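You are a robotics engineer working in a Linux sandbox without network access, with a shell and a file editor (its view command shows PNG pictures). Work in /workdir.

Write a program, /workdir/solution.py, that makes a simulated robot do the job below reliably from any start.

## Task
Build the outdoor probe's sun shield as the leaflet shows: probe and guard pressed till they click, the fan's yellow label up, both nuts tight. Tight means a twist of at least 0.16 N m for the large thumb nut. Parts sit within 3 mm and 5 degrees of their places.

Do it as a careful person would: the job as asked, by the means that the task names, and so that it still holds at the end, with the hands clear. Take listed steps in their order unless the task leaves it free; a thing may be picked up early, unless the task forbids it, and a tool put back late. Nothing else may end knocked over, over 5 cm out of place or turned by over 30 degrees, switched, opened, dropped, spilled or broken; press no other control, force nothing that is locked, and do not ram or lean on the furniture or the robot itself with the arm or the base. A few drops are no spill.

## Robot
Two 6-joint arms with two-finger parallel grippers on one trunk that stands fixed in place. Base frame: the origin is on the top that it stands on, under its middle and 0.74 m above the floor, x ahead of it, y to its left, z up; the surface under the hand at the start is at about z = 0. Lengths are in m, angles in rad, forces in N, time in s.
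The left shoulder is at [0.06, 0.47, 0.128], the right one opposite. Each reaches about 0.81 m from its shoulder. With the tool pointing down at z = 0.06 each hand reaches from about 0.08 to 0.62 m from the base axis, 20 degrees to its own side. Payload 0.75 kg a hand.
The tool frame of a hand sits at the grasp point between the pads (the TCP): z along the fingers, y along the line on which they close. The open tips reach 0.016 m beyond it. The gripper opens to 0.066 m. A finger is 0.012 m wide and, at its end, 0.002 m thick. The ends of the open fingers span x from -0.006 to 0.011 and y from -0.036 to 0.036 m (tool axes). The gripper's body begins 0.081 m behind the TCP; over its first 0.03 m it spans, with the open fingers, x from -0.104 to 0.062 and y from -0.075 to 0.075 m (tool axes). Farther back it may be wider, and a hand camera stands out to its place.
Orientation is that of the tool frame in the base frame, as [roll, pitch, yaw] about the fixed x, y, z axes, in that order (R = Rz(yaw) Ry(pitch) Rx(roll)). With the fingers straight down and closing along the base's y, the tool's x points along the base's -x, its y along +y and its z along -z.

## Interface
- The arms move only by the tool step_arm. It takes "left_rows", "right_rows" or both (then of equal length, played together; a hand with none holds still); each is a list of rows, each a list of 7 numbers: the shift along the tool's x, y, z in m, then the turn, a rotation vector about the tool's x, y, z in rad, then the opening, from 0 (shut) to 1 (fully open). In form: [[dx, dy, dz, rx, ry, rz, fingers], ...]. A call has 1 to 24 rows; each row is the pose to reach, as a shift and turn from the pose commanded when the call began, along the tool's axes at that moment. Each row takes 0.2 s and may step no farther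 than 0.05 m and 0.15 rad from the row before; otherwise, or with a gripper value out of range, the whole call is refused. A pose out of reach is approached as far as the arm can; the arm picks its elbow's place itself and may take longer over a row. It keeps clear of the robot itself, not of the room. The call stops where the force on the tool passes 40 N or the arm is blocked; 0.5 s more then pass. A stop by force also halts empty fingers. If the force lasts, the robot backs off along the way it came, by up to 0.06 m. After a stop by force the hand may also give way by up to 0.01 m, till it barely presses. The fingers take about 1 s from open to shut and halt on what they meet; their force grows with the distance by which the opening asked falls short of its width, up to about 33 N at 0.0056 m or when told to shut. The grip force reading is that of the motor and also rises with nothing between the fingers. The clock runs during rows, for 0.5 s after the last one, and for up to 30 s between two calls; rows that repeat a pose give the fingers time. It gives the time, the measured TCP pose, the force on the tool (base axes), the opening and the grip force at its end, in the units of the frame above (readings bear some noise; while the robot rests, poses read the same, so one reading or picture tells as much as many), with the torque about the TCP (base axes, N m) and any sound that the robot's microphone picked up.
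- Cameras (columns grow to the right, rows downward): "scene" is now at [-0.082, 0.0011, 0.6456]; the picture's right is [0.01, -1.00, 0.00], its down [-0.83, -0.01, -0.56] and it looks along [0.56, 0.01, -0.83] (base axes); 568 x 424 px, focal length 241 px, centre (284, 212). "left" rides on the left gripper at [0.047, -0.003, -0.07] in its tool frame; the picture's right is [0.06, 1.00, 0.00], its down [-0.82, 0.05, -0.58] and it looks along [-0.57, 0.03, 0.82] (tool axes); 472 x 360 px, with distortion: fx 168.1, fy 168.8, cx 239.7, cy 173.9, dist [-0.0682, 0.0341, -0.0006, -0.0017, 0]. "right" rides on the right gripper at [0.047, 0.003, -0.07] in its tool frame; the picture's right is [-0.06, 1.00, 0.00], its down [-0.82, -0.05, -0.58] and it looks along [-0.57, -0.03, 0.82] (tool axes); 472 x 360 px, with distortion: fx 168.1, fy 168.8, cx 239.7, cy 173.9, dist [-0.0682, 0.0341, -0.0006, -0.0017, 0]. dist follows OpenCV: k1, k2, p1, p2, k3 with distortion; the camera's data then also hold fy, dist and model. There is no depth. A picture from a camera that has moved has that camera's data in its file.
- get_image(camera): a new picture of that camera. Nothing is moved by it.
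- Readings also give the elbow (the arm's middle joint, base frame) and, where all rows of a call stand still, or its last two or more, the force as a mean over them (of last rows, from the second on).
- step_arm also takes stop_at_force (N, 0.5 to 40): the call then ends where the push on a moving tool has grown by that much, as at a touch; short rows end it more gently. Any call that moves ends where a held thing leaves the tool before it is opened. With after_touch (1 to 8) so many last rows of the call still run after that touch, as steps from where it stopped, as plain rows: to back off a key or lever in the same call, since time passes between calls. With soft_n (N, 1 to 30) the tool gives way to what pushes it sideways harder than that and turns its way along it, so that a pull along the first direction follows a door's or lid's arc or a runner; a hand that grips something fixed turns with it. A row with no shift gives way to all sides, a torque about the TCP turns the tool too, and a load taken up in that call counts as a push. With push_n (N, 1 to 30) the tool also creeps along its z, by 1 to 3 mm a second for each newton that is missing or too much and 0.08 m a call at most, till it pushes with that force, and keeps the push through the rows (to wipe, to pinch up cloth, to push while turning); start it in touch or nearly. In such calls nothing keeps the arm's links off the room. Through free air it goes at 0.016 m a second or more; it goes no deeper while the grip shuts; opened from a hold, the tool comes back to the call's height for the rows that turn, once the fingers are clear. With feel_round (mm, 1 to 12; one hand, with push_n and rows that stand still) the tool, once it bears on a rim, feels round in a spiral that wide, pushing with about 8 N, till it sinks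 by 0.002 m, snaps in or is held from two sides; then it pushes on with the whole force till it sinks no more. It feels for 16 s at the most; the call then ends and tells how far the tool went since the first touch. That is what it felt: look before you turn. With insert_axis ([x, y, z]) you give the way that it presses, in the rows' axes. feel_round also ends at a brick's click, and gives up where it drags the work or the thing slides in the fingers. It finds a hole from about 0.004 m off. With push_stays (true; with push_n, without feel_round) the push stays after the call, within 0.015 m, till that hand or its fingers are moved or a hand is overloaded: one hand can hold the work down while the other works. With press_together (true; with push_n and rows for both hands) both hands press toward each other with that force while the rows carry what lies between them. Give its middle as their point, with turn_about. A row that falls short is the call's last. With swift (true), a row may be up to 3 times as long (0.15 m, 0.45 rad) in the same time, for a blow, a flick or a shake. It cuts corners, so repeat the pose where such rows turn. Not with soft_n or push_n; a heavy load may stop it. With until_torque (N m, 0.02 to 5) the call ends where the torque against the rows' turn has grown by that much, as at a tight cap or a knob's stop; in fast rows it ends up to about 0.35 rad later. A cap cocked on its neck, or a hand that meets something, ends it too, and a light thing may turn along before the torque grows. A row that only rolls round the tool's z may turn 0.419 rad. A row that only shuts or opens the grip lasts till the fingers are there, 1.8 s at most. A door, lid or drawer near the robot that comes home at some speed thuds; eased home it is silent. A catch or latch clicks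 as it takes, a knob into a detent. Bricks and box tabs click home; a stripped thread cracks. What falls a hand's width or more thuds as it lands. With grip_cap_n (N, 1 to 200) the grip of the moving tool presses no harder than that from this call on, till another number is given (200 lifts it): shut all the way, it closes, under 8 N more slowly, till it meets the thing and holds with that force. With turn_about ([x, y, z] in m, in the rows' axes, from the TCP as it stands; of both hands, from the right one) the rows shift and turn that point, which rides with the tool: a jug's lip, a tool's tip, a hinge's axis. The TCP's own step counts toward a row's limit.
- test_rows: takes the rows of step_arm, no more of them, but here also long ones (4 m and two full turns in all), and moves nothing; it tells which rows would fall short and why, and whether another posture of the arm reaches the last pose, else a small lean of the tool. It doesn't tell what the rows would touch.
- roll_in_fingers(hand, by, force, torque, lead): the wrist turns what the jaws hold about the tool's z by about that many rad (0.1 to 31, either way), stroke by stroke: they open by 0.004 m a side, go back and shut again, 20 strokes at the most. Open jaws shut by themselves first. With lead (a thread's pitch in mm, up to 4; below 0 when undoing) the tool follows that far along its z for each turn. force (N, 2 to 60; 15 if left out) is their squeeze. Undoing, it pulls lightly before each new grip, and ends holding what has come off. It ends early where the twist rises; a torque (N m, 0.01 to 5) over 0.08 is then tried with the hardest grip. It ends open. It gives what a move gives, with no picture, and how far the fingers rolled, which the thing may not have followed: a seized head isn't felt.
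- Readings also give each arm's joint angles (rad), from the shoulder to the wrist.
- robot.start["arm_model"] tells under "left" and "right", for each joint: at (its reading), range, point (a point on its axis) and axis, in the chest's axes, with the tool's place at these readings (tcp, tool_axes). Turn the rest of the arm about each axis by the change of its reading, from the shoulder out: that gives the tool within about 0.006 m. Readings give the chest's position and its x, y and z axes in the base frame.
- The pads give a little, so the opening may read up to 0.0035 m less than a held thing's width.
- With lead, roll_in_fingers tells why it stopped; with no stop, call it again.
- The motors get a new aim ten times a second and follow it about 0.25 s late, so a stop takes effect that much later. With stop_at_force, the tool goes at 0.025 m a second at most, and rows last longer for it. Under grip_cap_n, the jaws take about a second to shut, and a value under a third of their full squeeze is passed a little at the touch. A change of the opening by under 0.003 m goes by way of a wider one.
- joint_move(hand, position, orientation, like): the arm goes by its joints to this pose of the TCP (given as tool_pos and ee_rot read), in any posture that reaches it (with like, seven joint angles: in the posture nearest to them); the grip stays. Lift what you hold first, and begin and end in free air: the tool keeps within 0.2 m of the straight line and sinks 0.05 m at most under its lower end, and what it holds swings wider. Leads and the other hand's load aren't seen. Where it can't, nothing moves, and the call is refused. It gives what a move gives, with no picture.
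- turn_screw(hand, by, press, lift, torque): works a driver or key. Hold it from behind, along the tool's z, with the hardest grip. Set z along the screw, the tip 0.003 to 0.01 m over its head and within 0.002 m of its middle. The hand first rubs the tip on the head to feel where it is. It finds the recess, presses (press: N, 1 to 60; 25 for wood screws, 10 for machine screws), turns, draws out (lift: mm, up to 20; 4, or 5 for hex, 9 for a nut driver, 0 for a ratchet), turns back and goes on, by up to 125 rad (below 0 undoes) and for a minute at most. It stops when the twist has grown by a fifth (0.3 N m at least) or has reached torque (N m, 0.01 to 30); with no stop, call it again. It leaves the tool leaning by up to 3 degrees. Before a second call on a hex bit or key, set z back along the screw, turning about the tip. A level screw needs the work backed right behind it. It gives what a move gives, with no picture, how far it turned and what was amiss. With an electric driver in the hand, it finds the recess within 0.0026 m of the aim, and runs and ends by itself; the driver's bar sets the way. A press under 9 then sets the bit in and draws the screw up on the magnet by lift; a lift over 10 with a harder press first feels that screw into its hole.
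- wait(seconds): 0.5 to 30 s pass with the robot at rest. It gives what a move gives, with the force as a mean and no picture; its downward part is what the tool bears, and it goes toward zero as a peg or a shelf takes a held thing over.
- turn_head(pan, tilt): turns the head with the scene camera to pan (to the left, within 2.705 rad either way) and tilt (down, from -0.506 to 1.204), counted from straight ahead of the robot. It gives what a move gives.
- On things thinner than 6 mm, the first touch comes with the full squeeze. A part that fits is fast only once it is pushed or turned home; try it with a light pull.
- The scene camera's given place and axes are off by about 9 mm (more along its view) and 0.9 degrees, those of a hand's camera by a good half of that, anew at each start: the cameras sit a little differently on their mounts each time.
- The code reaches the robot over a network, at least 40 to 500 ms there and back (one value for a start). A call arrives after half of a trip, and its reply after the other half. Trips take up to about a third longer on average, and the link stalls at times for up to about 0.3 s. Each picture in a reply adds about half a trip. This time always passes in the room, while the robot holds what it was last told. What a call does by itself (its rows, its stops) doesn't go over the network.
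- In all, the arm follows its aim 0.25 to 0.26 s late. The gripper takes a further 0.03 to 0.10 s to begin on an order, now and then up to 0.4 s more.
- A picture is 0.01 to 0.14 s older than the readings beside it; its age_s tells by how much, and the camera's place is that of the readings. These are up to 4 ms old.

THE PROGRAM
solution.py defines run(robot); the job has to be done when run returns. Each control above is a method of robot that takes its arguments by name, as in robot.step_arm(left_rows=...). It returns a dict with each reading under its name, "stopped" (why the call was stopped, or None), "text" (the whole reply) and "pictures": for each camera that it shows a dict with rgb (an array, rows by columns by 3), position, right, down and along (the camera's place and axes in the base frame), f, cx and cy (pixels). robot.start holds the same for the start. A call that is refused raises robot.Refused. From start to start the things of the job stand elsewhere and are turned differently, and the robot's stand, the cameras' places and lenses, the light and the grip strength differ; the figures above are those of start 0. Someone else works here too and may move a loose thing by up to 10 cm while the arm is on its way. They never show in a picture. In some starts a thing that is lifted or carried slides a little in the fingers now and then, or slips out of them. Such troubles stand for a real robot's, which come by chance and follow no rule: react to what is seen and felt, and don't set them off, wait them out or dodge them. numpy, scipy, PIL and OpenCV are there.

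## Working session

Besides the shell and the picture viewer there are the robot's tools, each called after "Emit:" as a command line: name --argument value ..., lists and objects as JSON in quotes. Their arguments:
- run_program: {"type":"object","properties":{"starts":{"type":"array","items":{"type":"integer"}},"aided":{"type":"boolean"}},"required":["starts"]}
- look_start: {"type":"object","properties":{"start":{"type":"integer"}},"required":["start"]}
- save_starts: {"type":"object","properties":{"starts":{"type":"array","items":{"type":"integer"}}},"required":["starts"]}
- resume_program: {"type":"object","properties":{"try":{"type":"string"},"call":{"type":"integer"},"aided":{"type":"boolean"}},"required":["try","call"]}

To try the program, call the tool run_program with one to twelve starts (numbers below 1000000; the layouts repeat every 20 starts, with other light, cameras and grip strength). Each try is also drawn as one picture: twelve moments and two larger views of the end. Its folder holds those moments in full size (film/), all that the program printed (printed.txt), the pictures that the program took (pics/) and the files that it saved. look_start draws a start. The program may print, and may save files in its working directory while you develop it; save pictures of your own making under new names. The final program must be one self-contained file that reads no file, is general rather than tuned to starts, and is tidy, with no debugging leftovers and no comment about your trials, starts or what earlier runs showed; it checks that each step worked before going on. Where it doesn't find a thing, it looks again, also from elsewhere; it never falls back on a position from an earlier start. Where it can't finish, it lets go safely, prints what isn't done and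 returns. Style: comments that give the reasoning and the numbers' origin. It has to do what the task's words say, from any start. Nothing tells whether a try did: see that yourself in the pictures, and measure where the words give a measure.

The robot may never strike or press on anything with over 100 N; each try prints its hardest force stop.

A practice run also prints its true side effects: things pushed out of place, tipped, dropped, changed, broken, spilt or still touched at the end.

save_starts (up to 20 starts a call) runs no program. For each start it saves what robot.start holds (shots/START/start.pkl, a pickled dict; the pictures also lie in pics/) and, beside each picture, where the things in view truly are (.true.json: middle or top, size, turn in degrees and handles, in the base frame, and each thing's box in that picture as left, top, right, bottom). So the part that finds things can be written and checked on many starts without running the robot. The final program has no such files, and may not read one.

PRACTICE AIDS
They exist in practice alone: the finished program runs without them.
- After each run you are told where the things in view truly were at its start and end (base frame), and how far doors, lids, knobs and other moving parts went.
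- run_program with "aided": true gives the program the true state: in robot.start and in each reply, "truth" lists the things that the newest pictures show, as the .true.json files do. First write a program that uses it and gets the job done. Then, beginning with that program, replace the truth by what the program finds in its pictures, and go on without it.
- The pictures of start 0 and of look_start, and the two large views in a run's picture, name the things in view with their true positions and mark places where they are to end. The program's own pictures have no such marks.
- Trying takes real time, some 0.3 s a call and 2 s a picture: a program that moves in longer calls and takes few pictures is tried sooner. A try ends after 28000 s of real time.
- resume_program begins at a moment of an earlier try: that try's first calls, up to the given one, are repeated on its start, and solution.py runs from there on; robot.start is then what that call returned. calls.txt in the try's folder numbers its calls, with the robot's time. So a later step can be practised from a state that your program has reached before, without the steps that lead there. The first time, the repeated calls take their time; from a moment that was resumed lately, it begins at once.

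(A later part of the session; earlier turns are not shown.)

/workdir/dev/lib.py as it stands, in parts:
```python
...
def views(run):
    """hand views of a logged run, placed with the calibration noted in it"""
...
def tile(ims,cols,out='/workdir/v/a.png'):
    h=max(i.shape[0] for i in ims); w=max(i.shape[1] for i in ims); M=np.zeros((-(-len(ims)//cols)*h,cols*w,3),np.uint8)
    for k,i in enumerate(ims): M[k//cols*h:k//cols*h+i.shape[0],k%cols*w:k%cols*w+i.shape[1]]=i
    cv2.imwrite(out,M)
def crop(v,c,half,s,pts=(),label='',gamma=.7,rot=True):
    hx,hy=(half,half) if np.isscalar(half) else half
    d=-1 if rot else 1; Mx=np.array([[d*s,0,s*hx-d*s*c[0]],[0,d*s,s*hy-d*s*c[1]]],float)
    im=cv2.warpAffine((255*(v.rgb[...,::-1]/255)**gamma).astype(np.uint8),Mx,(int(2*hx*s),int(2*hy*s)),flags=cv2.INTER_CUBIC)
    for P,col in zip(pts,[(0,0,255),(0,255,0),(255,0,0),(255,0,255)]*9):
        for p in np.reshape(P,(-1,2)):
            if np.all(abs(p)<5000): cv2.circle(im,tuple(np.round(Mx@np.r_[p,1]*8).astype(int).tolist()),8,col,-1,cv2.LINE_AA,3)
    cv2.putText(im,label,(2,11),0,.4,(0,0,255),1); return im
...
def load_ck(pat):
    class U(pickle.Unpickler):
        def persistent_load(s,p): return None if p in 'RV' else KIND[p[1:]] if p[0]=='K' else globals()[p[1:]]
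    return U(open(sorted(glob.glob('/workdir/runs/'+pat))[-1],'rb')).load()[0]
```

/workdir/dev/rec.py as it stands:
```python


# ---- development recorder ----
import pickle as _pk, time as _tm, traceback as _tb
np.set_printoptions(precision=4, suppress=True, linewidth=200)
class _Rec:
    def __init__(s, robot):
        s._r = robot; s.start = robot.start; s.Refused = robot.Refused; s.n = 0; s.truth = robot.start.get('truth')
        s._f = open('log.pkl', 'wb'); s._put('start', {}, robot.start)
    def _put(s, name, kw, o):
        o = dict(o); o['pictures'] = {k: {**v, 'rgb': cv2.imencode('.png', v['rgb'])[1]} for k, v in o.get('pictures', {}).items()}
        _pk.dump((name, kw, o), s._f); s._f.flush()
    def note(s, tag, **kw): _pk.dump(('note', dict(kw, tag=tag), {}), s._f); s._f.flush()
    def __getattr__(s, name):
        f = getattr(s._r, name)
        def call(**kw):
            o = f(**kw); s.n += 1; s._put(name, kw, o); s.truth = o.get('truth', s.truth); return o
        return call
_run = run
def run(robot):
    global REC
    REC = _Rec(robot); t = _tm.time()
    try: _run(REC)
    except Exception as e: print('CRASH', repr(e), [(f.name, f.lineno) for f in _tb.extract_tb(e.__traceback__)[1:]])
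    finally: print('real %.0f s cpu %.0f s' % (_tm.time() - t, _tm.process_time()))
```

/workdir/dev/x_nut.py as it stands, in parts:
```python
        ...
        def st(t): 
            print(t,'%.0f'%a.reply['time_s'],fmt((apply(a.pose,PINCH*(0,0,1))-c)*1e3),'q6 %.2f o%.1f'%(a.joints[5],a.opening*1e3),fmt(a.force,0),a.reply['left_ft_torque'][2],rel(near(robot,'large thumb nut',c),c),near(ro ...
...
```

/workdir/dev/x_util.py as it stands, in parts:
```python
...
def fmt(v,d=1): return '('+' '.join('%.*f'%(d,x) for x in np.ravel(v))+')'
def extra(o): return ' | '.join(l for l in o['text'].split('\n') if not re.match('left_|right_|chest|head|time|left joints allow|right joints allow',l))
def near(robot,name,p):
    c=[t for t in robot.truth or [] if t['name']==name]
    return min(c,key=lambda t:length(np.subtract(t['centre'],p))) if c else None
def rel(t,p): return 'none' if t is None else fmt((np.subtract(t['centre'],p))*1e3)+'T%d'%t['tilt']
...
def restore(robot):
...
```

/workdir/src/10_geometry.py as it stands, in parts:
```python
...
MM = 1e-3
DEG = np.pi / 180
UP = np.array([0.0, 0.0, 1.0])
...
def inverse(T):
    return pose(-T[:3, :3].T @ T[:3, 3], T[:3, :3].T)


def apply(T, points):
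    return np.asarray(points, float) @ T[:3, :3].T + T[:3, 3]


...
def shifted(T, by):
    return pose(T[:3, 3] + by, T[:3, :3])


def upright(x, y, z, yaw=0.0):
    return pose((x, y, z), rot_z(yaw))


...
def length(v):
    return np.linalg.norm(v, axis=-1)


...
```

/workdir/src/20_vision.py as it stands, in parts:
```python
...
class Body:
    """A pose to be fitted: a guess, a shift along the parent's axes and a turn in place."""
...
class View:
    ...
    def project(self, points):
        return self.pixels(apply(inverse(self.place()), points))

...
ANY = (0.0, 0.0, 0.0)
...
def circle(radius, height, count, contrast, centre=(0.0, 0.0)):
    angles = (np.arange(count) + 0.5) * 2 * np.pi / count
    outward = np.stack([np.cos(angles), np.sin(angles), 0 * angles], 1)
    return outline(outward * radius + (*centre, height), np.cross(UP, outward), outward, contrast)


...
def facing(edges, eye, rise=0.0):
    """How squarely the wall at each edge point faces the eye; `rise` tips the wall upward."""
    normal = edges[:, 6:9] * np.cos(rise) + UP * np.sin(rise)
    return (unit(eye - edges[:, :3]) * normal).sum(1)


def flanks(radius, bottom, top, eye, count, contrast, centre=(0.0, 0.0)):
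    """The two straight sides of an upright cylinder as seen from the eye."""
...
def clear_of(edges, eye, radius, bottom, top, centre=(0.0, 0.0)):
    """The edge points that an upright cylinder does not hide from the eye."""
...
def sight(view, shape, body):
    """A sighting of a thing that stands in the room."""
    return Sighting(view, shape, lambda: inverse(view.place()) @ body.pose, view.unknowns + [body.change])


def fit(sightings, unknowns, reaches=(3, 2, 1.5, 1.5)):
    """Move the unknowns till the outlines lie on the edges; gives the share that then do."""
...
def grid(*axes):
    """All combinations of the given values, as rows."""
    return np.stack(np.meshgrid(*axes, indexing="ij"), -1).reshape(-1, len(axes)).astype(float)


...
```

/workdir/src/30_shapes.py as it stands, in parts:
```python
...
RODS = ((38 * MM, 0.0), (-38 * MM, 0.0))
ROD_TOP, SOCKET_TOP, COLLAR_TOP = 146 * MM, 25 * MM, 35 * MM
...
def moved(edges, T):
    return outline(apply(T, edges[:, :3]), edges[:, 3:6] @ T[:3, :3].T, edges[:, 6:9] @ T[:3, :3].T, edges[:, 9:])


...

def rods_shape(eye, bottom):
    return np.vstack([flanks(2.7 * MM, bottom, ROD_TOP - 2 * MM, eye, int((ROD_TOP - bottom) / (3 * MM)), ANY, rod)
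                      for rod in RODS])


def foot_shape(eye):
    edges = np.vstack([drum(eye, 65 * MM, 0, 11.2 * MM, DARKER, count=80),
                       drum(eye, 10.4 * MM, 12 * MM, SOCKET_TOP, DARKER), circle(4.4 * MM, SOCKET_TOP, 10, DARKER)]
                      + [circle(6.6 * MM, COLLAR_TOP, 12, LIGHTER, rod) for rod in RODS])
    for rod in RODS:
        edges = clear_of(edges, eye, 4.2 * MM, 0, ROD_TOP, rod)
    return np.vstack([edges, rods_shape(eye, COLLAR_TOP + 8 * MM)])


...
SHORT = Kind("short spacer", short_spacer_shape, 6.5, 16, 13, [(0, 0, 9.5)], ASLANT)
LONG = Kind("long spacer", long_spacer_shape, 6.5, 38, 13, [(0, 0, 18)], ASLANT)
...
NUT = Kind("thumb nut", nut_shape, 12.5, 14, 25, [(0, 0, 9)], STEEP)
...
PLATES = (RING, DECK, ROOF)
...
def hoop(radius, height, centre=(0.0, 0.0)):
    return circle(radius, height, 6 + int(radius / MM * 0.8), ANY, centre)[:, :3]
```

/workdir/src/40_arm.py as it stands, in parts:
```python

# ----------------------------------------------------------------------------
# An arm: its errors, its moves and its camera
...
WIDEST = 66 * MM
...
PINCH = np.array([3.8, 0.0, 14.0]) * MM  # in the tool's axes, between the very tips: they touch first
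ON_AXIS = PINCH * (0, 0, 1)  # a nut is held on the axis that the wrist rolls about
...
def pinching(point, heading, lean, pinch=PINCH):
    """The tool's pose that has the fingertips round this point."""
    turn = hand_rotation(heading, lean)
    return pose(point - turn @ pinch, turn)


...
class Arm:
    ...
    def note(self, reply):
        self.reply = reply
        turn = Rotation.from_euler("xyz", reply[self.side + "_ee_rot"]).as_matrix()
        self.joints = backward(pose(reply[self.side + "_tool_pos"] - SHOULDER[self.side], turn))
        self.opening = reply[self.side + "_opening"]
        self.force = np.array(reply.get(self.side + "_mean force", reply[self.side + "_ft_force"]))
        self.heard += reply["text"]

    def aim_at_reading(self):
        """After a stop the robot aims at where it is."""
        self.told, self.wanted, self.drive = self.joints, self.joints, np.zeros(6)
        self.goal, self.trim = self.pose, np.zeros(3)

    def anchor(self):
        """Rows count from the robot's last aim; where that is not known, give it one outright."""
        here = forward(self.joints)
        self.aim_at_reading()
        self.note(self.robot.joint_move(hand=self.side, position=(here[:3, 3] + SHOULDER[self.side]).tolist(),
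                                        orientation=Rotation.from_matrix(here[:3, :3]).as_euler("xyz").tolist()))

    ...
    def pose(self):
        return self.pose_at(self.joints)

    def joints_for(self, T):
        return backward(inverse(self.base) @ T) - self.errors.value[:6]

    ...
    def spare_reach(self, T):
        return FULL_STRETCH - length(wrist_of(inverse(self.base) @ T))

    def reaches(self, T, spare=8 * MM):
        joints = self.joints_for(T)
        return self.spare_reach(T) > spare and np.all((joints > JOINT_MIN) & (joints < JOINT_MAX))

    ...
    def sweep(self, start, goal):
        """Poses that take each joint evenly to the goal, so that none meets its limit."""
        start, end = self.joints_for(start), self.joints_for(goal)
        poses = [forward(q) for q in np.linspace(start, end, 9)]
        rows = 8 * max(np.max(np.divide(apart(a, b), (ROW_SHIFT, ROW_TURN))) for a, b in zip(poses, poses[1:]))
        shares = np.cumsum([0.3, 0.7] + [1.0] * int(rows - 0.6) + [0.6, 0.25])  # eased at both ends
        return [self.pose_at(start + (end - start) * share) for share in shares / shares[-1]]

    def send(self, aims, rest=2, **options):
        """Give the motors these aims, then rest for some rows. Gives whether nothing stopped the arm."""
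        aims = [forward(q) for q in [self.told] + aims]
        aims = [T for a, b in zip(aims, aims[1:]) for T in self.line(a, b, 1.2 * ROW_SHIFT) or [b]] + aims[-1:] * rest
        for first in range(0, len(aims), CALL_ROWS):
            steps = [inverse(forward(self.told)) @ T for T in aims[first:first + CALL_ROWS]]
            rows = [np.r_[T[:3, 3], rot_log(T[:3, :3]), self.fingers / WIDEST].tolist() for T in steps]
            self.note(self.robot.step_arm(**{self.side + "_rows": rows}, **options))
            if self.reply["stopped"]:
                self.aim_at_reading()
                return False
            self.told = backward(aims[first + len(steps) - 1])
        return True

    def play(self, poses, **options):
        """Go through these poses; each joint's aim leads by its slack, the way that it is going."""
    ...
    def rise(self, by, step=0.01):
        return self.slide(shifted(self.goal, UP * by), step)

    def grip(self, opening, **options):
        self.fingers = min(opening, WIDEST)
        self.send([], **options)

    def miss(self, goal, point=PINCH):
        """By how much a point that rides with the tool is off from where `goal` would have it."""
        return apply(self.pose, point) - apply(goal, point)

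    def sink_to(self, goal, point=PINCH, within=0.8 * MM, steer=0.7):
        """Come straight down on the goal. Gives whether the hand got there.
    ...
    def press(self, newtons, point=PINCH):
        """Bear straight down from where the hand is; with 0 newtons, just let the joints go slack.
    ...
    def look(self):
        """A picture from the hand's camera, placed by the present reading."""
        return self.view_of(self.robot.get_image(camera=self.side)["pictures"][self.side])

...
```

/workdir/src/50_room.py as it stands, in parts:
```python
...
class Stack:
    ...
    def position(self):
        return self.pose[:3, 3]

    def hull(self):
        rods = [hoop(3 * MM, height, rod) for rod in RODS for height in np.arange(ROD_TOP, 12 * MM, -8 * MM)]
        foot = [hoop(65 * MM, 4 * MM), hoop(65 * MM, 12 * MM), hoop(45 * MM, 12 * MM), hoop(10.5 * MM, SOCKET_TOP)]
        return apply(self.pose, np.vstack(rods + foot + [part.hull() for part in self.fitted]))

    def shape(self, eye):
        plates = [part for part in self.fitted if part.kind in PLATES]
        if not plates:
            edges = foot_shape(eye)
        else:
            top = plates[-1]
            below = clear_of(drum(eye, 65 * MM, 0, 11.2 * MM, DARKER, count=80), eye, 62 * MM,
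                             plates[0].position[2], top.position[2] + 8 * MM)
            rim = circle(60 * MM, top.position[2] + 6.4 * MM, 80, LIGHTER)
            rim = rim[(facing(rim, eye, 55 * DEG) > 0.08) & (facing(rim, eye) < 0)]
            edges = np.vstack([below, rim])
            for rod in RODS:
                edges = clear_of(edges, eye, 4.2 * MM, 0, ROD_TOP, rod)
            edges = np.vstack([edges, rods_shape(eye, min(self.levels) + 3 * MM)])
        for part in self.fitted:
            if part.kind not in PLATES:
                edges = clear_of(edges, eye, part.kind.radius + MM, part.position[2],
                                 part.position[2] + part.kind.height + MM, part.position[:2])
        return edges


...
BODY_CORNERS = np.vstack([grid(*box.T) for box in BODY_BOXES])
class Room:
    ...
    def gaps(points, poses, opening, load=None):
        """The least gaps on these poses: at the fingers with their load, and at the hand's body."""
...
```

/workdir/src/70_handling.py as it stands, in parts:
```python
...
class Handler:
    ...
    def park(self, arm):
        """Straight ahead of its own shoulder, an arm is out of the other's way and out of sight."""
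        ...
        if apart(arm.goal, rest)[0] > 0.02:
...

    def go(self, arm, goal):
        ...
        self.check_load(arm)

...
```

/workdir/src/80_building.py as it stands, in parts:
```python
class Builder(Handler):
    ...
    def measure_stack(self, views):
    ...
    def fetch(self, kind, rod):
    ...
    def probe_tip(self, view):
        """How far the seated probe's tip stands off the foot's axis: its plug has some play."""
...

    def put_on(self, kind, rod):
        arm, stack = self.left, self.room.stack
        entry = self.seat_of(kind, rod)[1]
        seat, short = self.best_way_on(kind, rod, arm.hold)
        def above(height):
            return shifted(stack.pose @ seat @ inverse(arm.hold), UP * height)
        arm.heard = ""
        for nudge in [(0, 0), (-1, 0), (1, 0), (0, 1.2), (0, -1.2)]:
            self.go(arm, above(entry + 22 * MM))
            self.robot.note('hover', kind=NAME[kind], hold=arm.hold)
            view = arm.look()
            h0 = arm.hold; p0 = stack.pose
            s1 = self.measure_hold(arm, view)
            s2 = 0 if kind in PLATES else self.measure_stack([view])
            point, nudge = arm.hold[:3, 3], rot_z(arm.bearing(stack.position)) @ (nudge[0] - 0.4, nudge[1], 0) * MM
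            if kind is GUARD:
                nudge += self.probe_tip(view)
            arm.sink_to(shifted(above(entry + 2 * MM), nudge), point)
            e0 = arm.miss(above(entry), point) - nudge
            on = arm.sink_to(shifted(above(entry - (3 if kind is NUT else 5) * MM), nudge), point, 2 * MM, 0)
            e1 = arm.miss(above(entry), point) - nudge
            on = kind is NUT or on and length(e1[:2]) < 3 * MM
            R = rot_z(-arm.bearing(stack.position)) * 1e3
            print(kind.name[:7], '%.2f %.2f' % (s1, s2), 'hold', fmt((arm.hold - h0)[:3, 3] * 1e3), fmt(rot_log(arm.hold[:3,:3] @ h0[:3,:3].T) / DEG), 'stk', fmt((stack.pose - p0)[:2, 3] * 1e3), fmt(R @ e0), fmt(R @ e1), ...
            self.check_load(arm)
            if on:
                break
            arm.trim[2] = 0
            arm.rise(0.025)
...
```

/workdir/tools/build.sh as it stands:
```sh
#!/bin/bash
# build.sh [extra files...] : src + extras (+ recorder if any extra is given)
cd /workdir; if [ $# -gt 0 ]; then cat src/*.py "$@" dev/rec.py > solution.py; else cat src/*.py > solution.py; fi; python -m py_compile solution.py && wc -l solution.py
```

View /workdir/v/a.png

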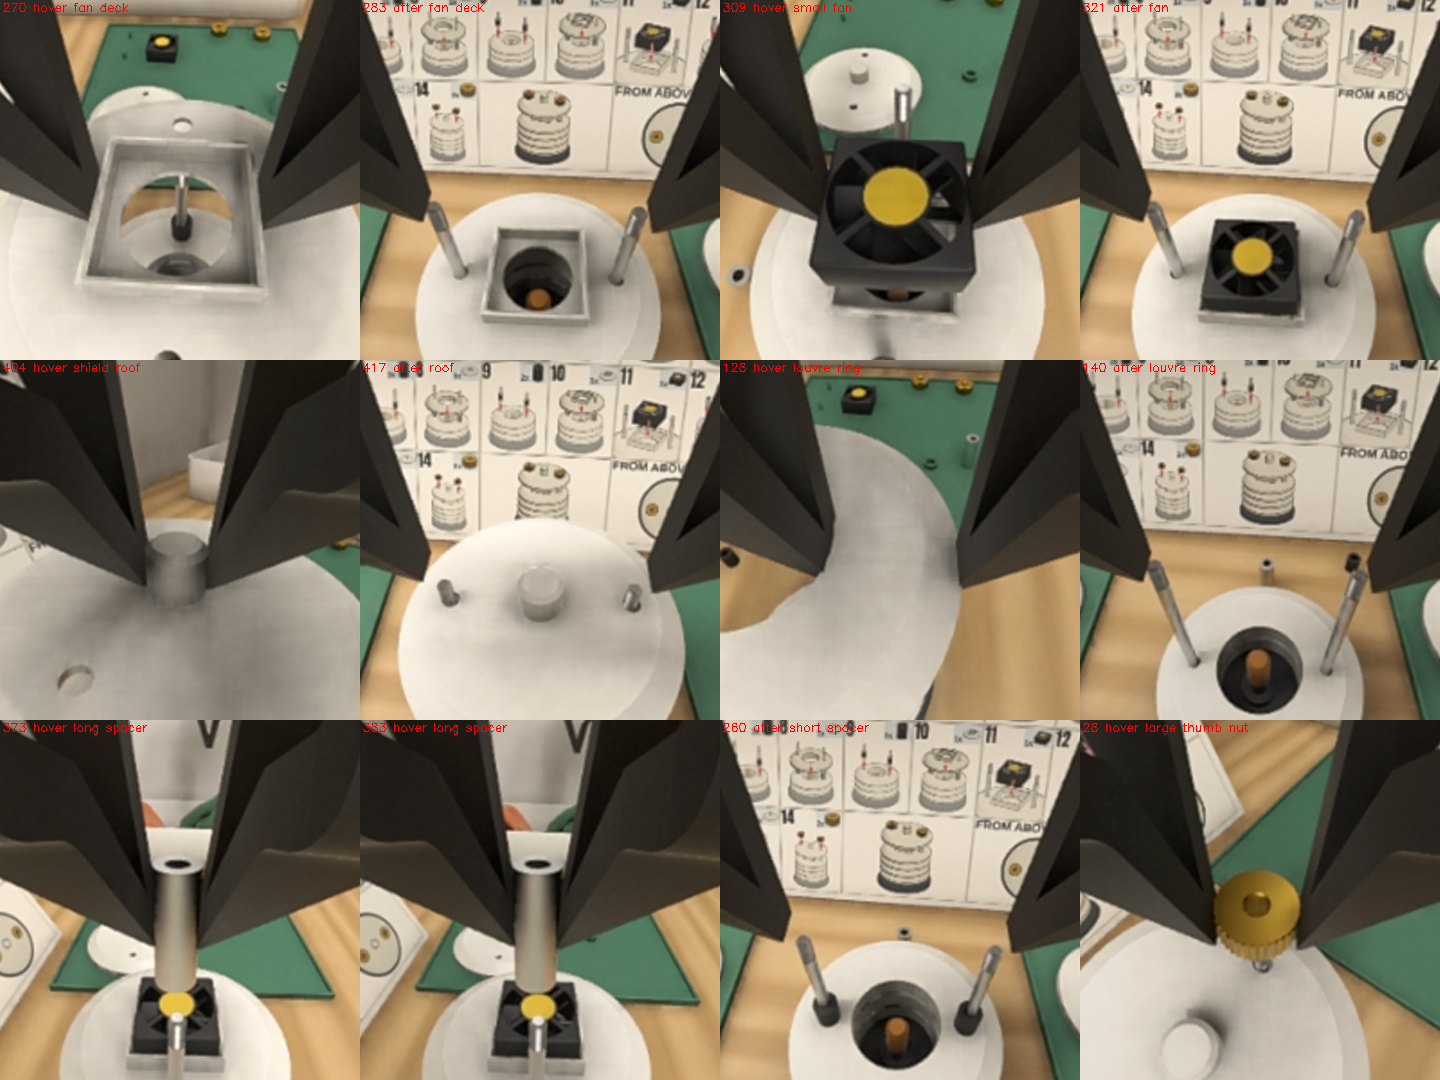

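```bash
cd /workdir; cat > /tmp/a.py <<'E'
exec(open('/workdir/dev/lib.py').read())
ims=[]
def ck_before(run,n):
    c=[(int(f.split('_')[-2]),f) for f in glob.glob(f'/workdir/runs/{run}/ck_*.pkl')]
    return load_ck(max(x for x in c if x[0]<=n+1)[1][14:])
for run,ns in (('014_start5',(140,260,309,373,417)),('014_start0',(13,143)),('014_start6',(111,187))):
  for v in views(run):
    if v.n in ns:
        b=ck_before(run,v.n); st=b.room.stack; b.measure_stack([v])
        rod=min(RODS,key=lambda r:length(apply(st.pose,(*r,.146))-apply(v.tool,PINCH)))
        top=apply(st.pose,(*rod,0)); P=[v.project(hoop(3*MM,z)+top) for z in (.146,.131)]
        ims.append(crop(v,v.project(top+UP*.138),(14,20),9,P,f'{run[-1]} {v.n}',gamma=.9))
v=[v for v in views('017_start5') if v.tag=='hover'][1]
ims.append(crop(v,v.project(apply(v.tool,PINCH)-UP*.012),(28,40),4.5,[],'',gamma=.9))
tile(ims,5)
E
OMP_NUM_THREADS=1 python /tmp/a.py; sed -n 1,48p dev/dims.py | cut -c1-220 | head -30
```

```text
from lib import *
def drum(eye,R,z0,z1,con,c=(0,0),lid=None,n=24,sides=True,base=True):
    lo,hi=circle(R,z0,n,con,c),circle(R,z1,n,con,c); e=[hi[facing(hi,eye)<-.05]]
    if base: e.append(lo[facing(lo,eye)>.1])
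    if sides: e.append(flanks(R,z0+.001,z1-.001,eye,max(2,int((z1-z0)/.003)),con,c))
    if lid is not None: t=circle(R,z1,n,lid,c); e.append(t[facing(t,eye)>.1])
    return np.vstack(e)
D={'short spacer':[6.5,16,3.3],'long spacer':[6.5,38,3.3],'long probe':[3.7,9,6,26,2.7],'sintered probe guard':[6.5,21,4.2,25],'large thumb nut':[12.3,4,14,3],'shield foot':[65,10,10,20,4,6,26,2.9,38,2.9]}
def shape(k,eye):
    d=np.array(D[k])*MM
    if k=='short spacer': return np.vstack([drum(eye,d[0],0,d[1],DARKER),circle(d[2],d[1],12,DARKER)])
    if k=='long spacer': return np.vstack([drum(eye,d[0],0,d[1],ANY,lid=LIGHTER),circle(d[2],d[1],12,DARKER)])
    if k=='long probe': return np.vstack([clear_of(drum(eye,d[0],0,d[1],DARKER),eye,.0065,.009,.026),clear_of(drum(eye,d[2],d[1],d[3],DARKER),eye,.0035,.02,.043),flanks(d[4],.032,.04,eye,4,ANY)])
    if k=='sintered probe guard': t=circle(d[2],d[3],16,LESS_BLUE); return np.vstack([clear_of(drum(eye,d[0],0,.021,LESS_BLUE),eye,.0062,.02,.03),t[facing(t,eye)<0]])
    if k=='large thumb nut': return np.vstack([drum(eye,d[0],d[1],d[2],LESS_BLUE,lid=ANY,n=36),circle(d[3],d[2],12,DARKER)])
    e=np.vstack([drum(eye,d[0],0,d[1],DARKER,n=80),drum(eye,d[2],d[1],d[3],DARKER),circle(d[4],d[3],10,DARKER)]+[circle(d[5],d[6],12,LIGHTER,(x*d[8],0)) for x in(1,-1)])
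    for x in(1,-1): e=clear_of(e,eye,.0042,0,.146,(x*.038,0))
    return np.vstack([e]+[flanks(d[7],.035,.125,eye,24,ANY,(x*d[8],0)) for x in(1,-1)]+[flanks(d[9],.132,.143,eye,6,ANY,(x*d[8],0)) for x in(1,-1)])
def fmask(v):
    m=np.zeros(v.hidden.shape,np.uint8)
    for b in hand_boxes(v.opening)[5:]:
        P=grid(*[np.linspace(l,h,4) for l,h in b.T]); c=apply(inverse(v.arm.mount.pose),P); c=c[c[:,2]>.008]
        cv2.fillConvexPoly(m,cv2.convexHull(np.clip(v.pixels(c),-2000,2000).astype(np.int32)),1)
    v.hidden=cv2.dilate(m,np.ones((3,3)))>0
if __name__=='__main__':
  R=[views(f'008_start{k}') for k in(0,2,3,5)]; ims=[]
  for k in D:
    S=[];U=[]
    for V in R:
        vs=[v for v in V if (v.tag in('hover','round') and v.note['name']==k) or (v.tag=='foot' and k=='shield foot')]
```

View /workdir/v/a.png

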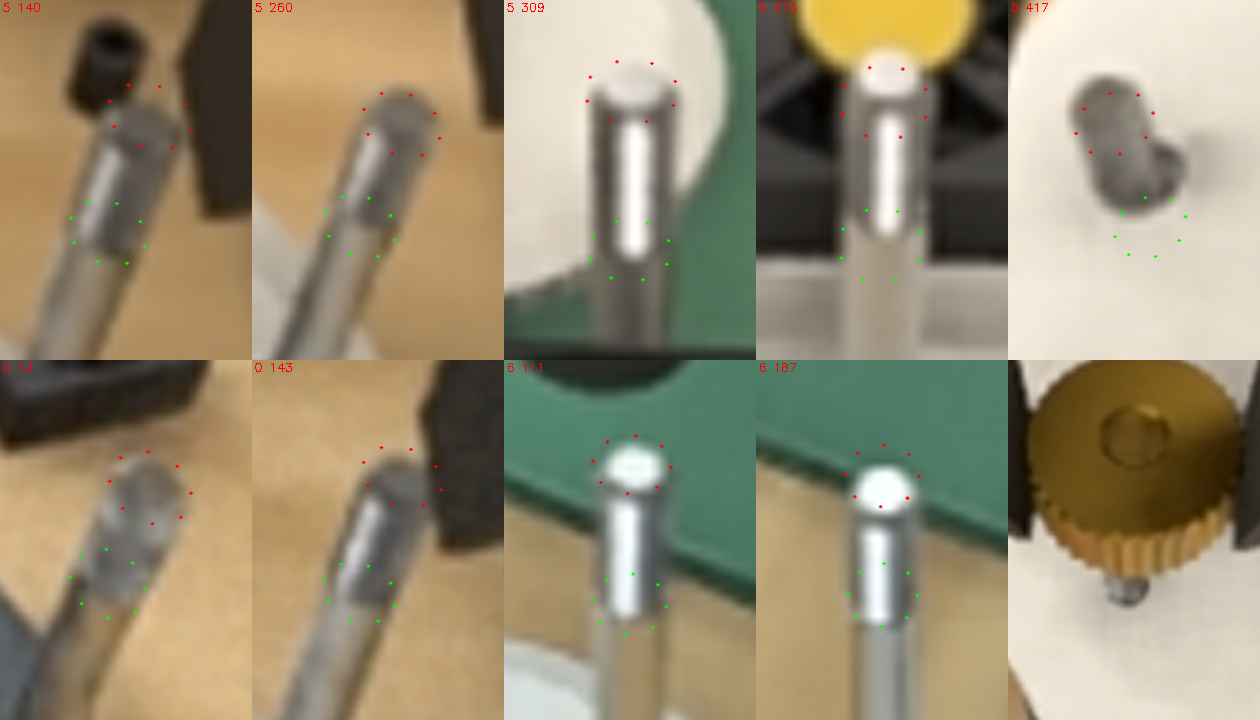

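```bash
cd /workdir; python - <<'E'
p='src/30_shapes.py'; s=open(p).read()
a=s.index("def rods_shape("); b=s.index("def foot_shape(")
s=s[:a]+'''def rod_shape(eye, rod, bottom):
    """A rod's sides tell its bearing from the eye, its chamfered top how far away it is."""
    top = circle(2.5 * MM, ROD_TOP - 0.3 * MM, 24, ANY, rod)
    return np.vstack([top[facing(top, eye) < 0],
                      flanks(2.85 * MM, bottom, ROD_TOP - MM, eye, 3 + int((ROD_TOP - bottom) / (4 * MM)), ANY, rod)])


'''+s[b:]
s=s.replace("np.vstack([edges, rods_shape(eye, COLLAR_TOP + 8 * MM)])","np.vstack([edges] + [rod_shape(eye, rod, COLLAR_TOP + 8 * MM) for rod in RODS])")
s=s.replace('''    def hull(self):
        """Points on the part''','''    def shape(self, eye):
        """The outline in the axes that the pose is given in."""
        return moved(self.kind.shape(apply(inverse(self.pose), eye)), self.pose)

    def hull(self):
        """Points on the part''')
open(p,'w').write(s)
p='src/50_room.py'; s=open(p).read()
a=s.index("    def shape(self, eye):"); b=s.index("# -------",a)
s=s[:a]+'''    def shape(self, eye):
        """The outline of the uppermost plate (at first of the foot), the rods and the spacers on them."""
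        plates = [k for k, part in enumerate(self.fitted) if part.kind in PLATES]
        if plates:
            edges, above = self.fitted[plates[-1]].shape(eye), self.fitted[plates[-1] + 1:]
            for rod in RODS:
                edges = clear_of(edges, eye, 3.5 * MM, 0, ROD_TOP, rod)
            edges = np.vstack([edges] + [rod_shape(eye, rod, level + 2 * MM)
                                         for rod, level in zip(RODS, self.levels) if level < ROD_TOP])
        else:
            edges, above = foot_shape(eye), self.fitted
        for part in sorted(above, key=lambda part: -length(part.position - eye)):
            edges = clear_of(edges, eye, part.kind.radius + MM, part.position[2],
                             part.position[2] + part.kind.height + MM, part.position[:2])
            if part.kind in (SHORT, NUT):
                edges = np.vstack([edges, clear_of(part.shape(eye), eye, 4 * MM, 0, ROD_TOP, part.position[:2])])
        return edges


'''+s[b:]
open(p,'w').write(s)
p='src/40_arm.py'; s=open(p).read()
s=s.replace("def send(self, aims, rest=2,","def send(self, aims, rest=1,")
s=s.replace('''    def miss(self''','''    def roll(self, angle, step=0.4, **options):
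        """Roll the wrist alone to this reading; such rows may be three times as long as others."""
        turns = np.linspace(0, angle - self.told[5], 1 + int(np.ceil(abs(angle - self.told[5]) / step)))[1:]
        rows = [[0, 0, 0, 0, 0, float(turn), self.fingers / WIDEST] for turn in turns]
        self.note(self.robot.step_arm(**{self.side + "_rows": rows}, **options))
        if self.reply["stopped"]:
            self.aim_at_reading()
            return False
        self.told, self.wanted = np.r_[self.told[:5], angle], np.r_[self.wanted[:5], angle]
        self.goal = self.goal @ upright(0, 0, 0, turns[-1])
        return True

    def miss(self''')
open(p,'w').write(s)
p='src/80_building.py'; s=open(p).read()
s=s.replace('''    def put_on(self''','''    def rod_tip(self, view, rod):
        """How far a rod's end shows from where the stack as a whole puts it."""
        stack = self.room.stack
        body, bottom = Body(stack.pose, [MM, MM, 0.3 * MM, 1e-4, 1e-4, 1e-4]), max(stack.levels[rod] + 2 * MM, 0.125)
        self.s3 = fit([sight(view, lambda eye: rod_shape(eye, RODS[rod], bottom), body)], [body.change], (2.5, 2, 1.5))
        return body.change.value[:3] * (1, 1, 0)

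    def put_on(self''')
s=s.replace('''                nudge += self.probe_tip(view)
''','''                nudge += self.probe_tip(view)
            elif kind in (SHORT, LONG, NUT):
                tip = self.rod_tip(view, rod); print('tip %.2f' % self.s3, fmt(tip[:2] * 1e3), end=' ')
                nudge += tip
''').replace("self.go(arm, above(entry + 22 * MM))","self.go(arm, above(entry + (40 if kind is NUT else 22) * MM))")
open(p,'w').write(s)
E
cat > dev/x_nut.py <<'E'

def run(robot):
    b,first=restore(robot); a=b.left; stack=b.room.stack
    for x in (b.left,b.right): x.note(robot.start); x.anchor()
    b.room.furniture=np.vstack([b.room.furniture,grid(np.arange(.2,.65,.015),[-.328,-.34,-.36],[.086,.06])])
    stack.levels=[.135,.135]; stack.fitted[-1].pose[2,3]=.121
    for rod in (0,1):
        b.fetch(NUT,rod); b.put_on(NUT,rod)
        c=apply(stack.pose,(*RODS[rod],0))
        def st(t,pic=True): 
            if pic: robot.note(t); robot.get_image(camera='left')
            n,f=near(robot,'large thumb nut',c),near(robot,'shield foot',c)
            print(t,'%.0f'%a.reply['time_s'],fmt((apply(a.pose,ON_AXIS)-c)*1e3),'q%.2f lag%.0f o%.1f'%(a.joints[5],(a.told-a.joints)[5]*1e3,a.opening*1e3),fmt(a.force,0),a.reply['left_ft_torque'][2],*([rel(n,c),n['yaw'],'ft',rel(f,stack.position+UP*.073),f['yaw']] if pic else []),extra(a.reply))
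        a.sink_to(shifted(a.goal,UP*(.149-apply(a.goal,ON_AXIS)[2])),ON_AXIS,MM,0); st('on')
        for k in range(7):
            a.grip(.031,rest=2); a.roll(-2.85); a.grip(.021 if rod else 0,rest=2)
            ok=a.roll(2.85,until_torque=.12); st('roll',k%2==0 or not ok)
            if not ok: break
        for k in range(8):
            if a.told[5]>2.7: a.grip(.031,rest=2); a.roll(0)
            a.grip(0)
            if rod and k==0: a.press(10,ON_AXIS)
            a.roll(a.told[5]+.1,.05); st('t',k%2)
            if abs(a.reply['left_ft_torque'][2])>.3: break
        a.grip(.034,rest=2); a.load=None; a.rise(.03); st('end'); stack.levels[rod]+=.014
E
tools/build.sh dev/x_util.py dev/x_aided.py dev/x_nut.py
```

```text
1293 solution.py
```

Emit:
resume_program --try "014_start5" --call 418 --aided true

```text
start 5: the program ran to its end; ended at 1152 s after 165 calls; force stops 0; side effects: none; picture: runs/018_start5/film.png
truly, at the start (base frame, m): shield foot middle [0.378, 0.105, 0.073], turned -89.0 degrees; louvre ring middle [0.262, 0.444, 0.012], turned -83.0 degrees; short spacer middle [0.134, -0.089, 0.008], turned 27.0 degrees; short spacer middle [0.335, -0.021, 0.013], turned 175.0 degrees; louvre ring middle [0.28, 0.305, 0.012], turned -83.0 degrees; short spacer middle [0.152, -0.195, 0.008], turned -132.0 degrees; short spacer middle [0.196, -0.053, 0.008], turned 26.0 degrees; louvre ring middle [0.401, 0.461, 0.012], turned -83.0 degrees; short spacer middle [0.269, 0.193, 0.008], turned -50.0 degrees; short spacer middle [0.5, 0.026, 0.008], turned 2.0 degrees; fan deck middle [0.419, 0.322, 0.017], turned -83.0 degrees; small fan middle [0.42, -0.218, 0.015], turned -94.0 degrees; shield roof middle [0.432, -0.083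, 0.019], turned -90.0 degrees; long spacer middle [0.47, 0.107, 0.019], turned 129.0 degrees; long spacer middle [0.281, -0.111, 0.024], turned 34.0 degrees; long probe middle [0.5, 0.072, 0.022], turned -5.0 degrees
truly, at the end (base frame, m): shield foot middle [0.38, 0.109, 0.073], turned -90.0 degrees; louvre ring middle [0.38, 0.109, 0.032], turned -89.0 degrees; louvre ring middle [0.38, 0.11, 0.05], turned -89.0 degrees; louvre ring middle [0.38, 0.109, 0.069], turned -90.0 degrees; fan deck middle [0.381, 0.11, 0.092], turned -89.0 degrees; shield roof middle [0.38, 0.109, 0.136], turned -91.0 degrees; large thumb nut middle [0.38, 0.147, 0.141], turned 129.0 degrees; large thumb nut middle [0.381, 0.071, 0.143], turned -144.0 degrees; green t-shirt middle [0.307, -0.488, 0.039], its own corners (two of the hem, then the upper outer ends) [[0.388, -0.492, 0.006], [0.312, -0.511, 0.005], [0.291, -0.39, 0.005], [0.368, -0.561, 0.007]], the middle of its top edge [0.215, -0.435, 0.006], 17% lying open; washing basket middle [0.422, -0.478, 0.043], turned -90.0 degrees; sun shield leaflet middle [0.63, 0.11, 0.133], turned -91.0 degrees; orange t-shirt middle [0.514, -0.459, 0.039], its own corners (two of the hem, then the upper outer ends) [[0.49, -0.399, 0.005], [0.537, -0.45, 0.005], [0.504, -0.566, 0.005], [0.476, -0.483, 0.005]], the middle of its top edge [0.493, -0.475, 0.081], 17% lying open; green parts board middle [0.34, 0.383, 0.005], turned -83.0 degrees; green parts board middle [0.366, -0.151, 0.008], turned -90.0 degrees
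g12 o22.8 (1 -3 0) 0.02 
roll 958 (-4.6 -1.3 150.3) q2.77 lag0 o22.8 (-2 4 0) -0.19 (-5.0 -1.6 143.0)T0 -140.0 ft (-2.8 -1.6 0.0)T0 -92.0 stopped in row 15 (left hand): the torque grew by the amount asked; the commanded pose is now the measured one
t 964 (-4.3 -1.8 150.6) q0.08 lag23 o23.4 (2 -4 5) -0.06 
t 966 (-4.4 -1.9 150.6) q0.18 lag17 o23.1 (1 -2 -0) -0.1 (-5.0 -1.6 143.0)T0 -140.0 ft (-2.8 -1.6 0.0)T0 -92.0 
t 969 (-4.6 -2.1 150.7) q0.26 lag44 o22.7 (-2 2 0) 0.14 
t 971 (-4.7 -2.0 150.6) q0.34 lag60 o22.8 (0 -1 3) 0.28 (-5.0 -1.6 143.0)T0 -143.0 ft (-2.8 -1.6 0.0)T0 -92.0 
t 973 (-4.8 -1.6 150.6) q0.43 lag66 o23.0 (-0 0 3) 0.33 
end 976 (-3.9 -1.3 187.7) q0.47 lag31 o33.9 (-5 6 -3) -0.03 (-5.0 -1.6 143.0)T0 -147.0 ft (-2.8 -1.6 0.0)T0 -92.0 
tip 0.82 (-0.1 0.2) thumb n 0.74 0.72 hold (-0.2 -0.1 -0.1) (0.1 2.9 0.1) stk (-2.5 -1.5) (-0.1 0.0 2.5) (0.5 0.4 -2.2) True
on 1045 (-0.3 1.1 149.0) q0.22 lag31 o22.8 (-0 1 2) 0.0 (0.0 -0.0 147.0)T0 85.0 ft (-0.4 -0.1 0.0)T0 -92.0 
roll 1056 (-0.8 3.5 144.7) q2.81 lag40 o23.4 (-3 4 0) 0.03 (0.0 3.0 146.0)T0 115.0 ft (1.6 2.9 0.0)T0 -89.0 
roll 1068 (0.4 3.1 144.2) q2.81 lag41 o23.2 (-0 1 1) 0.04 
roll 1079 (0.6 3.4 144.0) q2.82 lag30 o23.2 (-1 1 0) 0.03 (0.0 4.0 145.0)T0 -174.0 ft (2.6 3.9 0.0)T0 -89.0 
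roll 1091 (0.9 3.3 143.9) q2.82 lag32 o23.2 (1 -0 -0) 0.03 
roll 1103 (0.8 3.4 143.6) q2.81 lag37 o23.2 (0 0 -0) 0.05 (0.0 4.0 143.0)T0 -100.0 ft (2.6 3.9 0.0)T0 -89.0 
roll 1116 (1.3 3.5 143.7) q2.80 lag46 o23.2 (-0 -0 -0) 0.12 
roll 1126 (-0.2 4.3 143.3) q-0.58 lag0 o23.2 (2 -2 0) -0.07 (1.0 4.0 141.0)T0 167.0 ft (2.6 3.9 0.0)T0 -90.0 stopped in row 8 (left hand): the torque grew by the amount asked; the commanded pose is now the measured one
t 1131 (-0.0 4.4 143.1) q-0.50 lag14 o23.0 (3 -3 9) -0.01 
t 1133 (-0.1 4.6 142.9) q-0.40 lag9 o23.0 (3 -2 6) -0.03 (1.0 4.0 141.0)T0 156.0 ft (2.6 3.9 0.0)T0 -90.0 
t 1136 (0.1 4.9 142.4) q-0.29 lag8 o23.0 (2 -2 6) -0.05 
t 1138 (0.2 5.0 142.1) q-0.19 lag5 o23.0 (0 -1 4) -0.09 (1.0 4.0 141.0)T0 144.0 ft (2.6 3.9 0.0)T0 -90.0 
t 1140 (0.1 5.3 142.0) q-0.09 lag5 o23.0 (0 0 4) -0.04 
t 1142 (0.1 5.5 141.9) q0.00 lag12 o22.8 (-1 1 6) -0.14 (1.0 4.0 141.0)T0 134.0 ft (2.6 3.9 0.0)T0 -90.0 
t 1145 (-0.0 5.9 141.6) q0.10 lag16 o22.8 (1 0 3) -0.09 
t 1147 (0.1 5.9 141.5) q0.16 lag57 o23.0 (0 2 5) 0.37 (1.0 4.0 141.0)T0 129.0 ft (2.6 3.9 0.0)T0 -90.0 
end 1151 (-0.0 4.3 178.2) q0.19 lag20 o33.9 (-0 -1 -3) 0.01 (1.0 4.0 141.0)T0 129.0 ft (2.6 3.9 0.0)T0 -90.0 
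real 1041 s cpu 5 s
```

```bash
cd /workdir; head -9 runs/018_start5/printed.txt; cat > /tmp/a.py <<'E'
exec(open('/workdir/dev/lib.py').read())
V=views('018_start5'); ims=[]
t=[v for v in V if v.tag=='t']
for v in [v for v in V if v.tag in('hover','on','end')]+[t[1],t[-1]]:
    ims.append(crop(v,(240,150),(70,70),2.4,[],f'{v.n} {v.tag}',gamma=.9))
tile(ims,4)
E
OMP_NUM_THREADS=1 python /tmp/a.py; ls -l --time-style=full-iso runs/018_start5/pics/*.png | awk '{print $7,$9}' | cut -c1-8,40- | tr '\n' ' '
```

```text
restored 014_start5/ck_837.4_0.3656_418_16.pkl 837.4 0.3658
tip 0.78 (0.1 -0.1) thumb n 0.87 0.64 hold (-0.1 -0.0 0.1) (0.9 1.2 -0.2) stk (0.2 0.7) (-0.6 -0.3 1.4) (-0.1 -0.1 0.9) True
on 904 (-0.5 1.5 146.6) q0.10 lag1 o22.8 (5 -7 2) 0.01 (-0.0 0.4 147.0)T0 15.0 ft (0.2 0.4 0.0)T0 -88.0 
roll 915 (-3.3 0.1 146.7) q2.84 lag10 o23.7 (2 -5 0) 0.06 (-3.0 -0.6 146.0)T0 46.0 ft (-1.8 -0.6 0.0)T0 -90.0 
roll 926 (-3.7 0.5 146.8) q2.84 lag11 o23.1 (-1 1 -3) 0.0 
roll 936 (-4.0 -0.4 148.8) q2.84 lag12 o23.7 (-2 2 -2) 0.03 (-4.0 -0.6 145.0)T0 118.0 ft (-1.8 -1.6 0.0)T0 -91.0 
roll 946 (-4.4 -0.3 149.4) q2.84 lag12 o22.8 (1 -3 0) 0.02 
roll 958 (-4.6 -1.3 150.3) q2.77 lag0 o22.8 (-2 4 0) -0.19 (-5.0 -1.6 143.0)T0 -140.0 ft (-2.8 -1.6 0.0)T0 -92.0 stopped in row 15 (left hand): the torque grew by the amount asked; the commanded pose is now the measured one
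t 964 (-4.3 -1.8 150.6) q0.08 lag23 o23.4 (2 -4 5) -0.06 
00:00:00/477_right.png 00:00:00/483_right.png 00:00:00/495_left.png 00:00:00/501_left.png 00:00:00/507_left.png 00:00:00/512_left.png 00:00:00/522_left.png 00:00:00/531_left.png 00:00:00/538_left.png 00:00:00/543_left.png 00:00:00/548_left.png 00:00:00/552_right.png 00:00:00/559_right.png 00:00:00/569_left.png 00:00:00/577_left.png 00:00:00/585_left.png 00:00:00/590_left.png 00:00:00/599_left.png 00:00:00/609_left.png 00:00:00/618_left.png 00:00:00/624_left.png 00:00:00/629_left.png 00:00:00/634_left.png 00:00:00/639_left.png 00:00:00/643_left.png 
```

View /workdir/v/a.png

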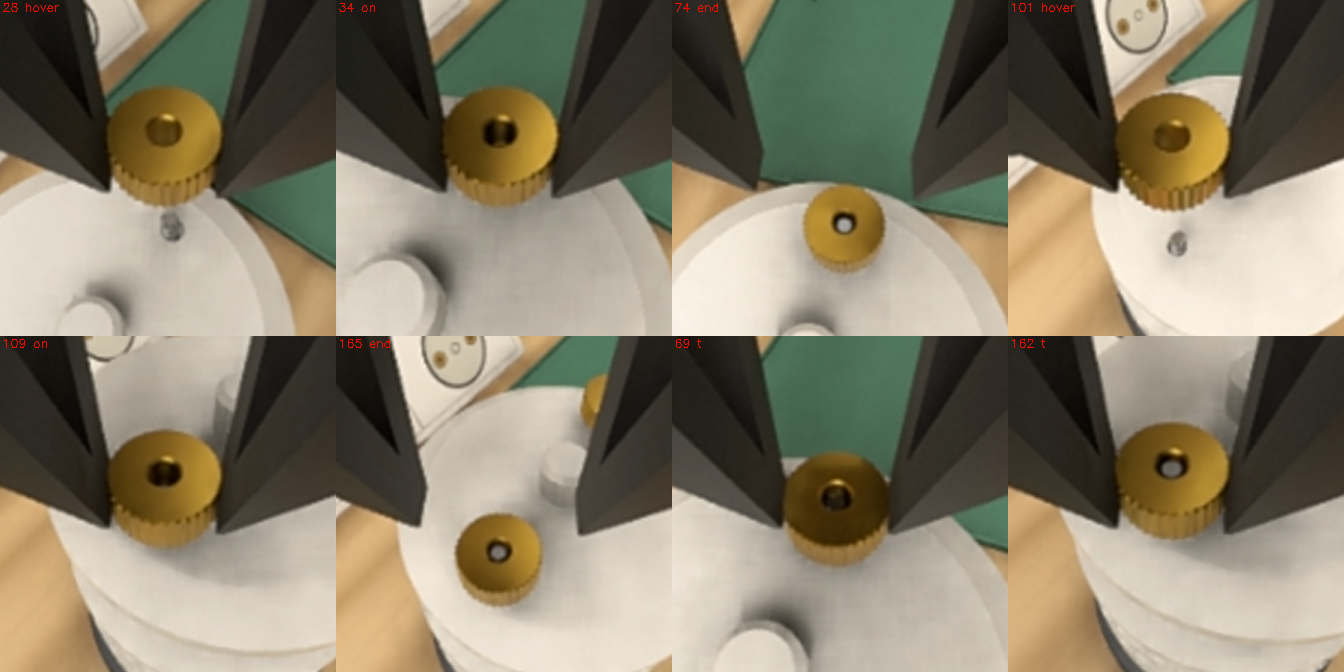

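```bash
cd /workdir
cat > src/60_finding.py <<'E'


# ----------------------------------------------------------------------------
# Finding things in pictures
# ----------------------------------------------------------------------------

# Where the hands look from (fingertips' x and y, heading, lean): above the rods' height, so that
# between them they see the whole table within reach, each place from two or three sides.
LOOKOUTS = {"left": [(0.36, 0.42, 5, 12), (0.34, 0.27, -50, 20), (0.46, 0.16, -15, 20), (0.44, 0.02, -80, 20),
                     (0.29, 0.04, -50, 20), (0.20, 0.06, -110, 15), (0.20, 0.19, -170, 12)],
            "right": [(0.36, -0.25, 70, 18), (0.50, -0.29, -5, 25), (0.56, -0.22, 25, 30), (0.42, -0.10, 35, 22),
                      (0.29, -0.08, 75, 20), (0.19, -0.14, 120, 15), (0.21, -0.26, 175, 15)]}


def lookout(x, y, heading, lean):
    return pinching((x, y, ROD_TOP + 0.025), heading * DEG, lean * DEG)
E
cat > dev/x_data.py <<'E'

def run(robot):
    b=Builder(robot)
    for a in (b.left,b.right): a.anchor(); b.park(a)
    for pan,tilt in ((1.3,1.0),(-1.3,.8),(-2.3,1.0),(0,1.1)):
        robot.turn_head(pan=pan,tilt=tilt)
        if pan==0: robot.note('scene')
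        robot.get_image(camera='scene')
    for a in (b.right,b.left):
        for k,l in enumerate(LOOKOUTS[a.side]):
            a.fingers=WIDEST; a.play(a.sweep(a.goal,lookout(*l))); robot.note('survey'); a.look()
            if k==4: a.grip(.02,rest=2); robot.note('finger'); a.look()
        a.fingers=WIDEST; b.park(a)
E
cat > /tmp/a.py <<'E'
exec(open('/workdir/dev/lib.py').read())
b=load_ck('014_start5/ck_*_0.pkl')
for a in (b.left,b.right):
    for l in LOOKOUTS[a.side]: T=lookout(*l); print(a.side,a.reaches(T),fmt(a.joints_for(T),2),'%.0f'%(a.spare_reach(T)*1e3),fmt(b.room.gaps(b.room.furniture,[T],.066)*1e3), '%.2f'%length(apply(T,BODY_CORNERS)[:,:2]).min())
E
python /tmp/a.py; tools/build.sh dev/x_util.py dev/x_data.py
```

```text
left True (-0.20 -0.29 2.03 0.06 1.21 -0.33) 239 (25.0 25.0) 0.47
left True (-0.55 -0.24 2.02 -0.13 1.05 0.34) 235 (25.0 25.0) 0.36
left True (-0.72 0.30 1.35 0.16 1.19 -0.52) 99 (25.0 25.0) 0.38
left True (-0.80 0.68 0.72 -0.19 1.46 0.57) 21 (25.0 25.0) 0.36
left True (-1.11 0.22 1.47 0.09 1.13 -0.29) 119 (25.0 25.0) 0.20
left True (-1.16 0.13 1.57 -0.19 1.27 0.78) 139 (25.0 25.0) 0.15
left True (-0.98 -0.09 1.83 -0.19 1.50 1.98) 192 (25.0 25.0) 0.19
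right True (0.51 -0.11 1.88 0.23 1.15 -0.65) 198 (25.0 25.0) 0.37
right True (0.48 0.15 1.59 -0.25 1.05 0.78) 139 (25.0 25.0) 0.46
right True (0.46 0.34 1.34 -0.00 0.94 0.15) 94 (25.0 25.0) 0.49
right True (0.82 0.28 1.39 -0.08 1.10 0.36) 102 (25.0 25.0) 0.34
right True (0.98 0.09 1.64 0.14 1.08 -0.24) 148 (25.0 25.0) 0.23
right True (1.06 -0.11 1.86 0.25 1.26 -0.96) 195 (25.0 25.0) 0.16
right True (0.78 -0.23 1.98 0.21 1.56 -2.16) 223 (25.0 25.0) 0.27
1268 solution.py
```

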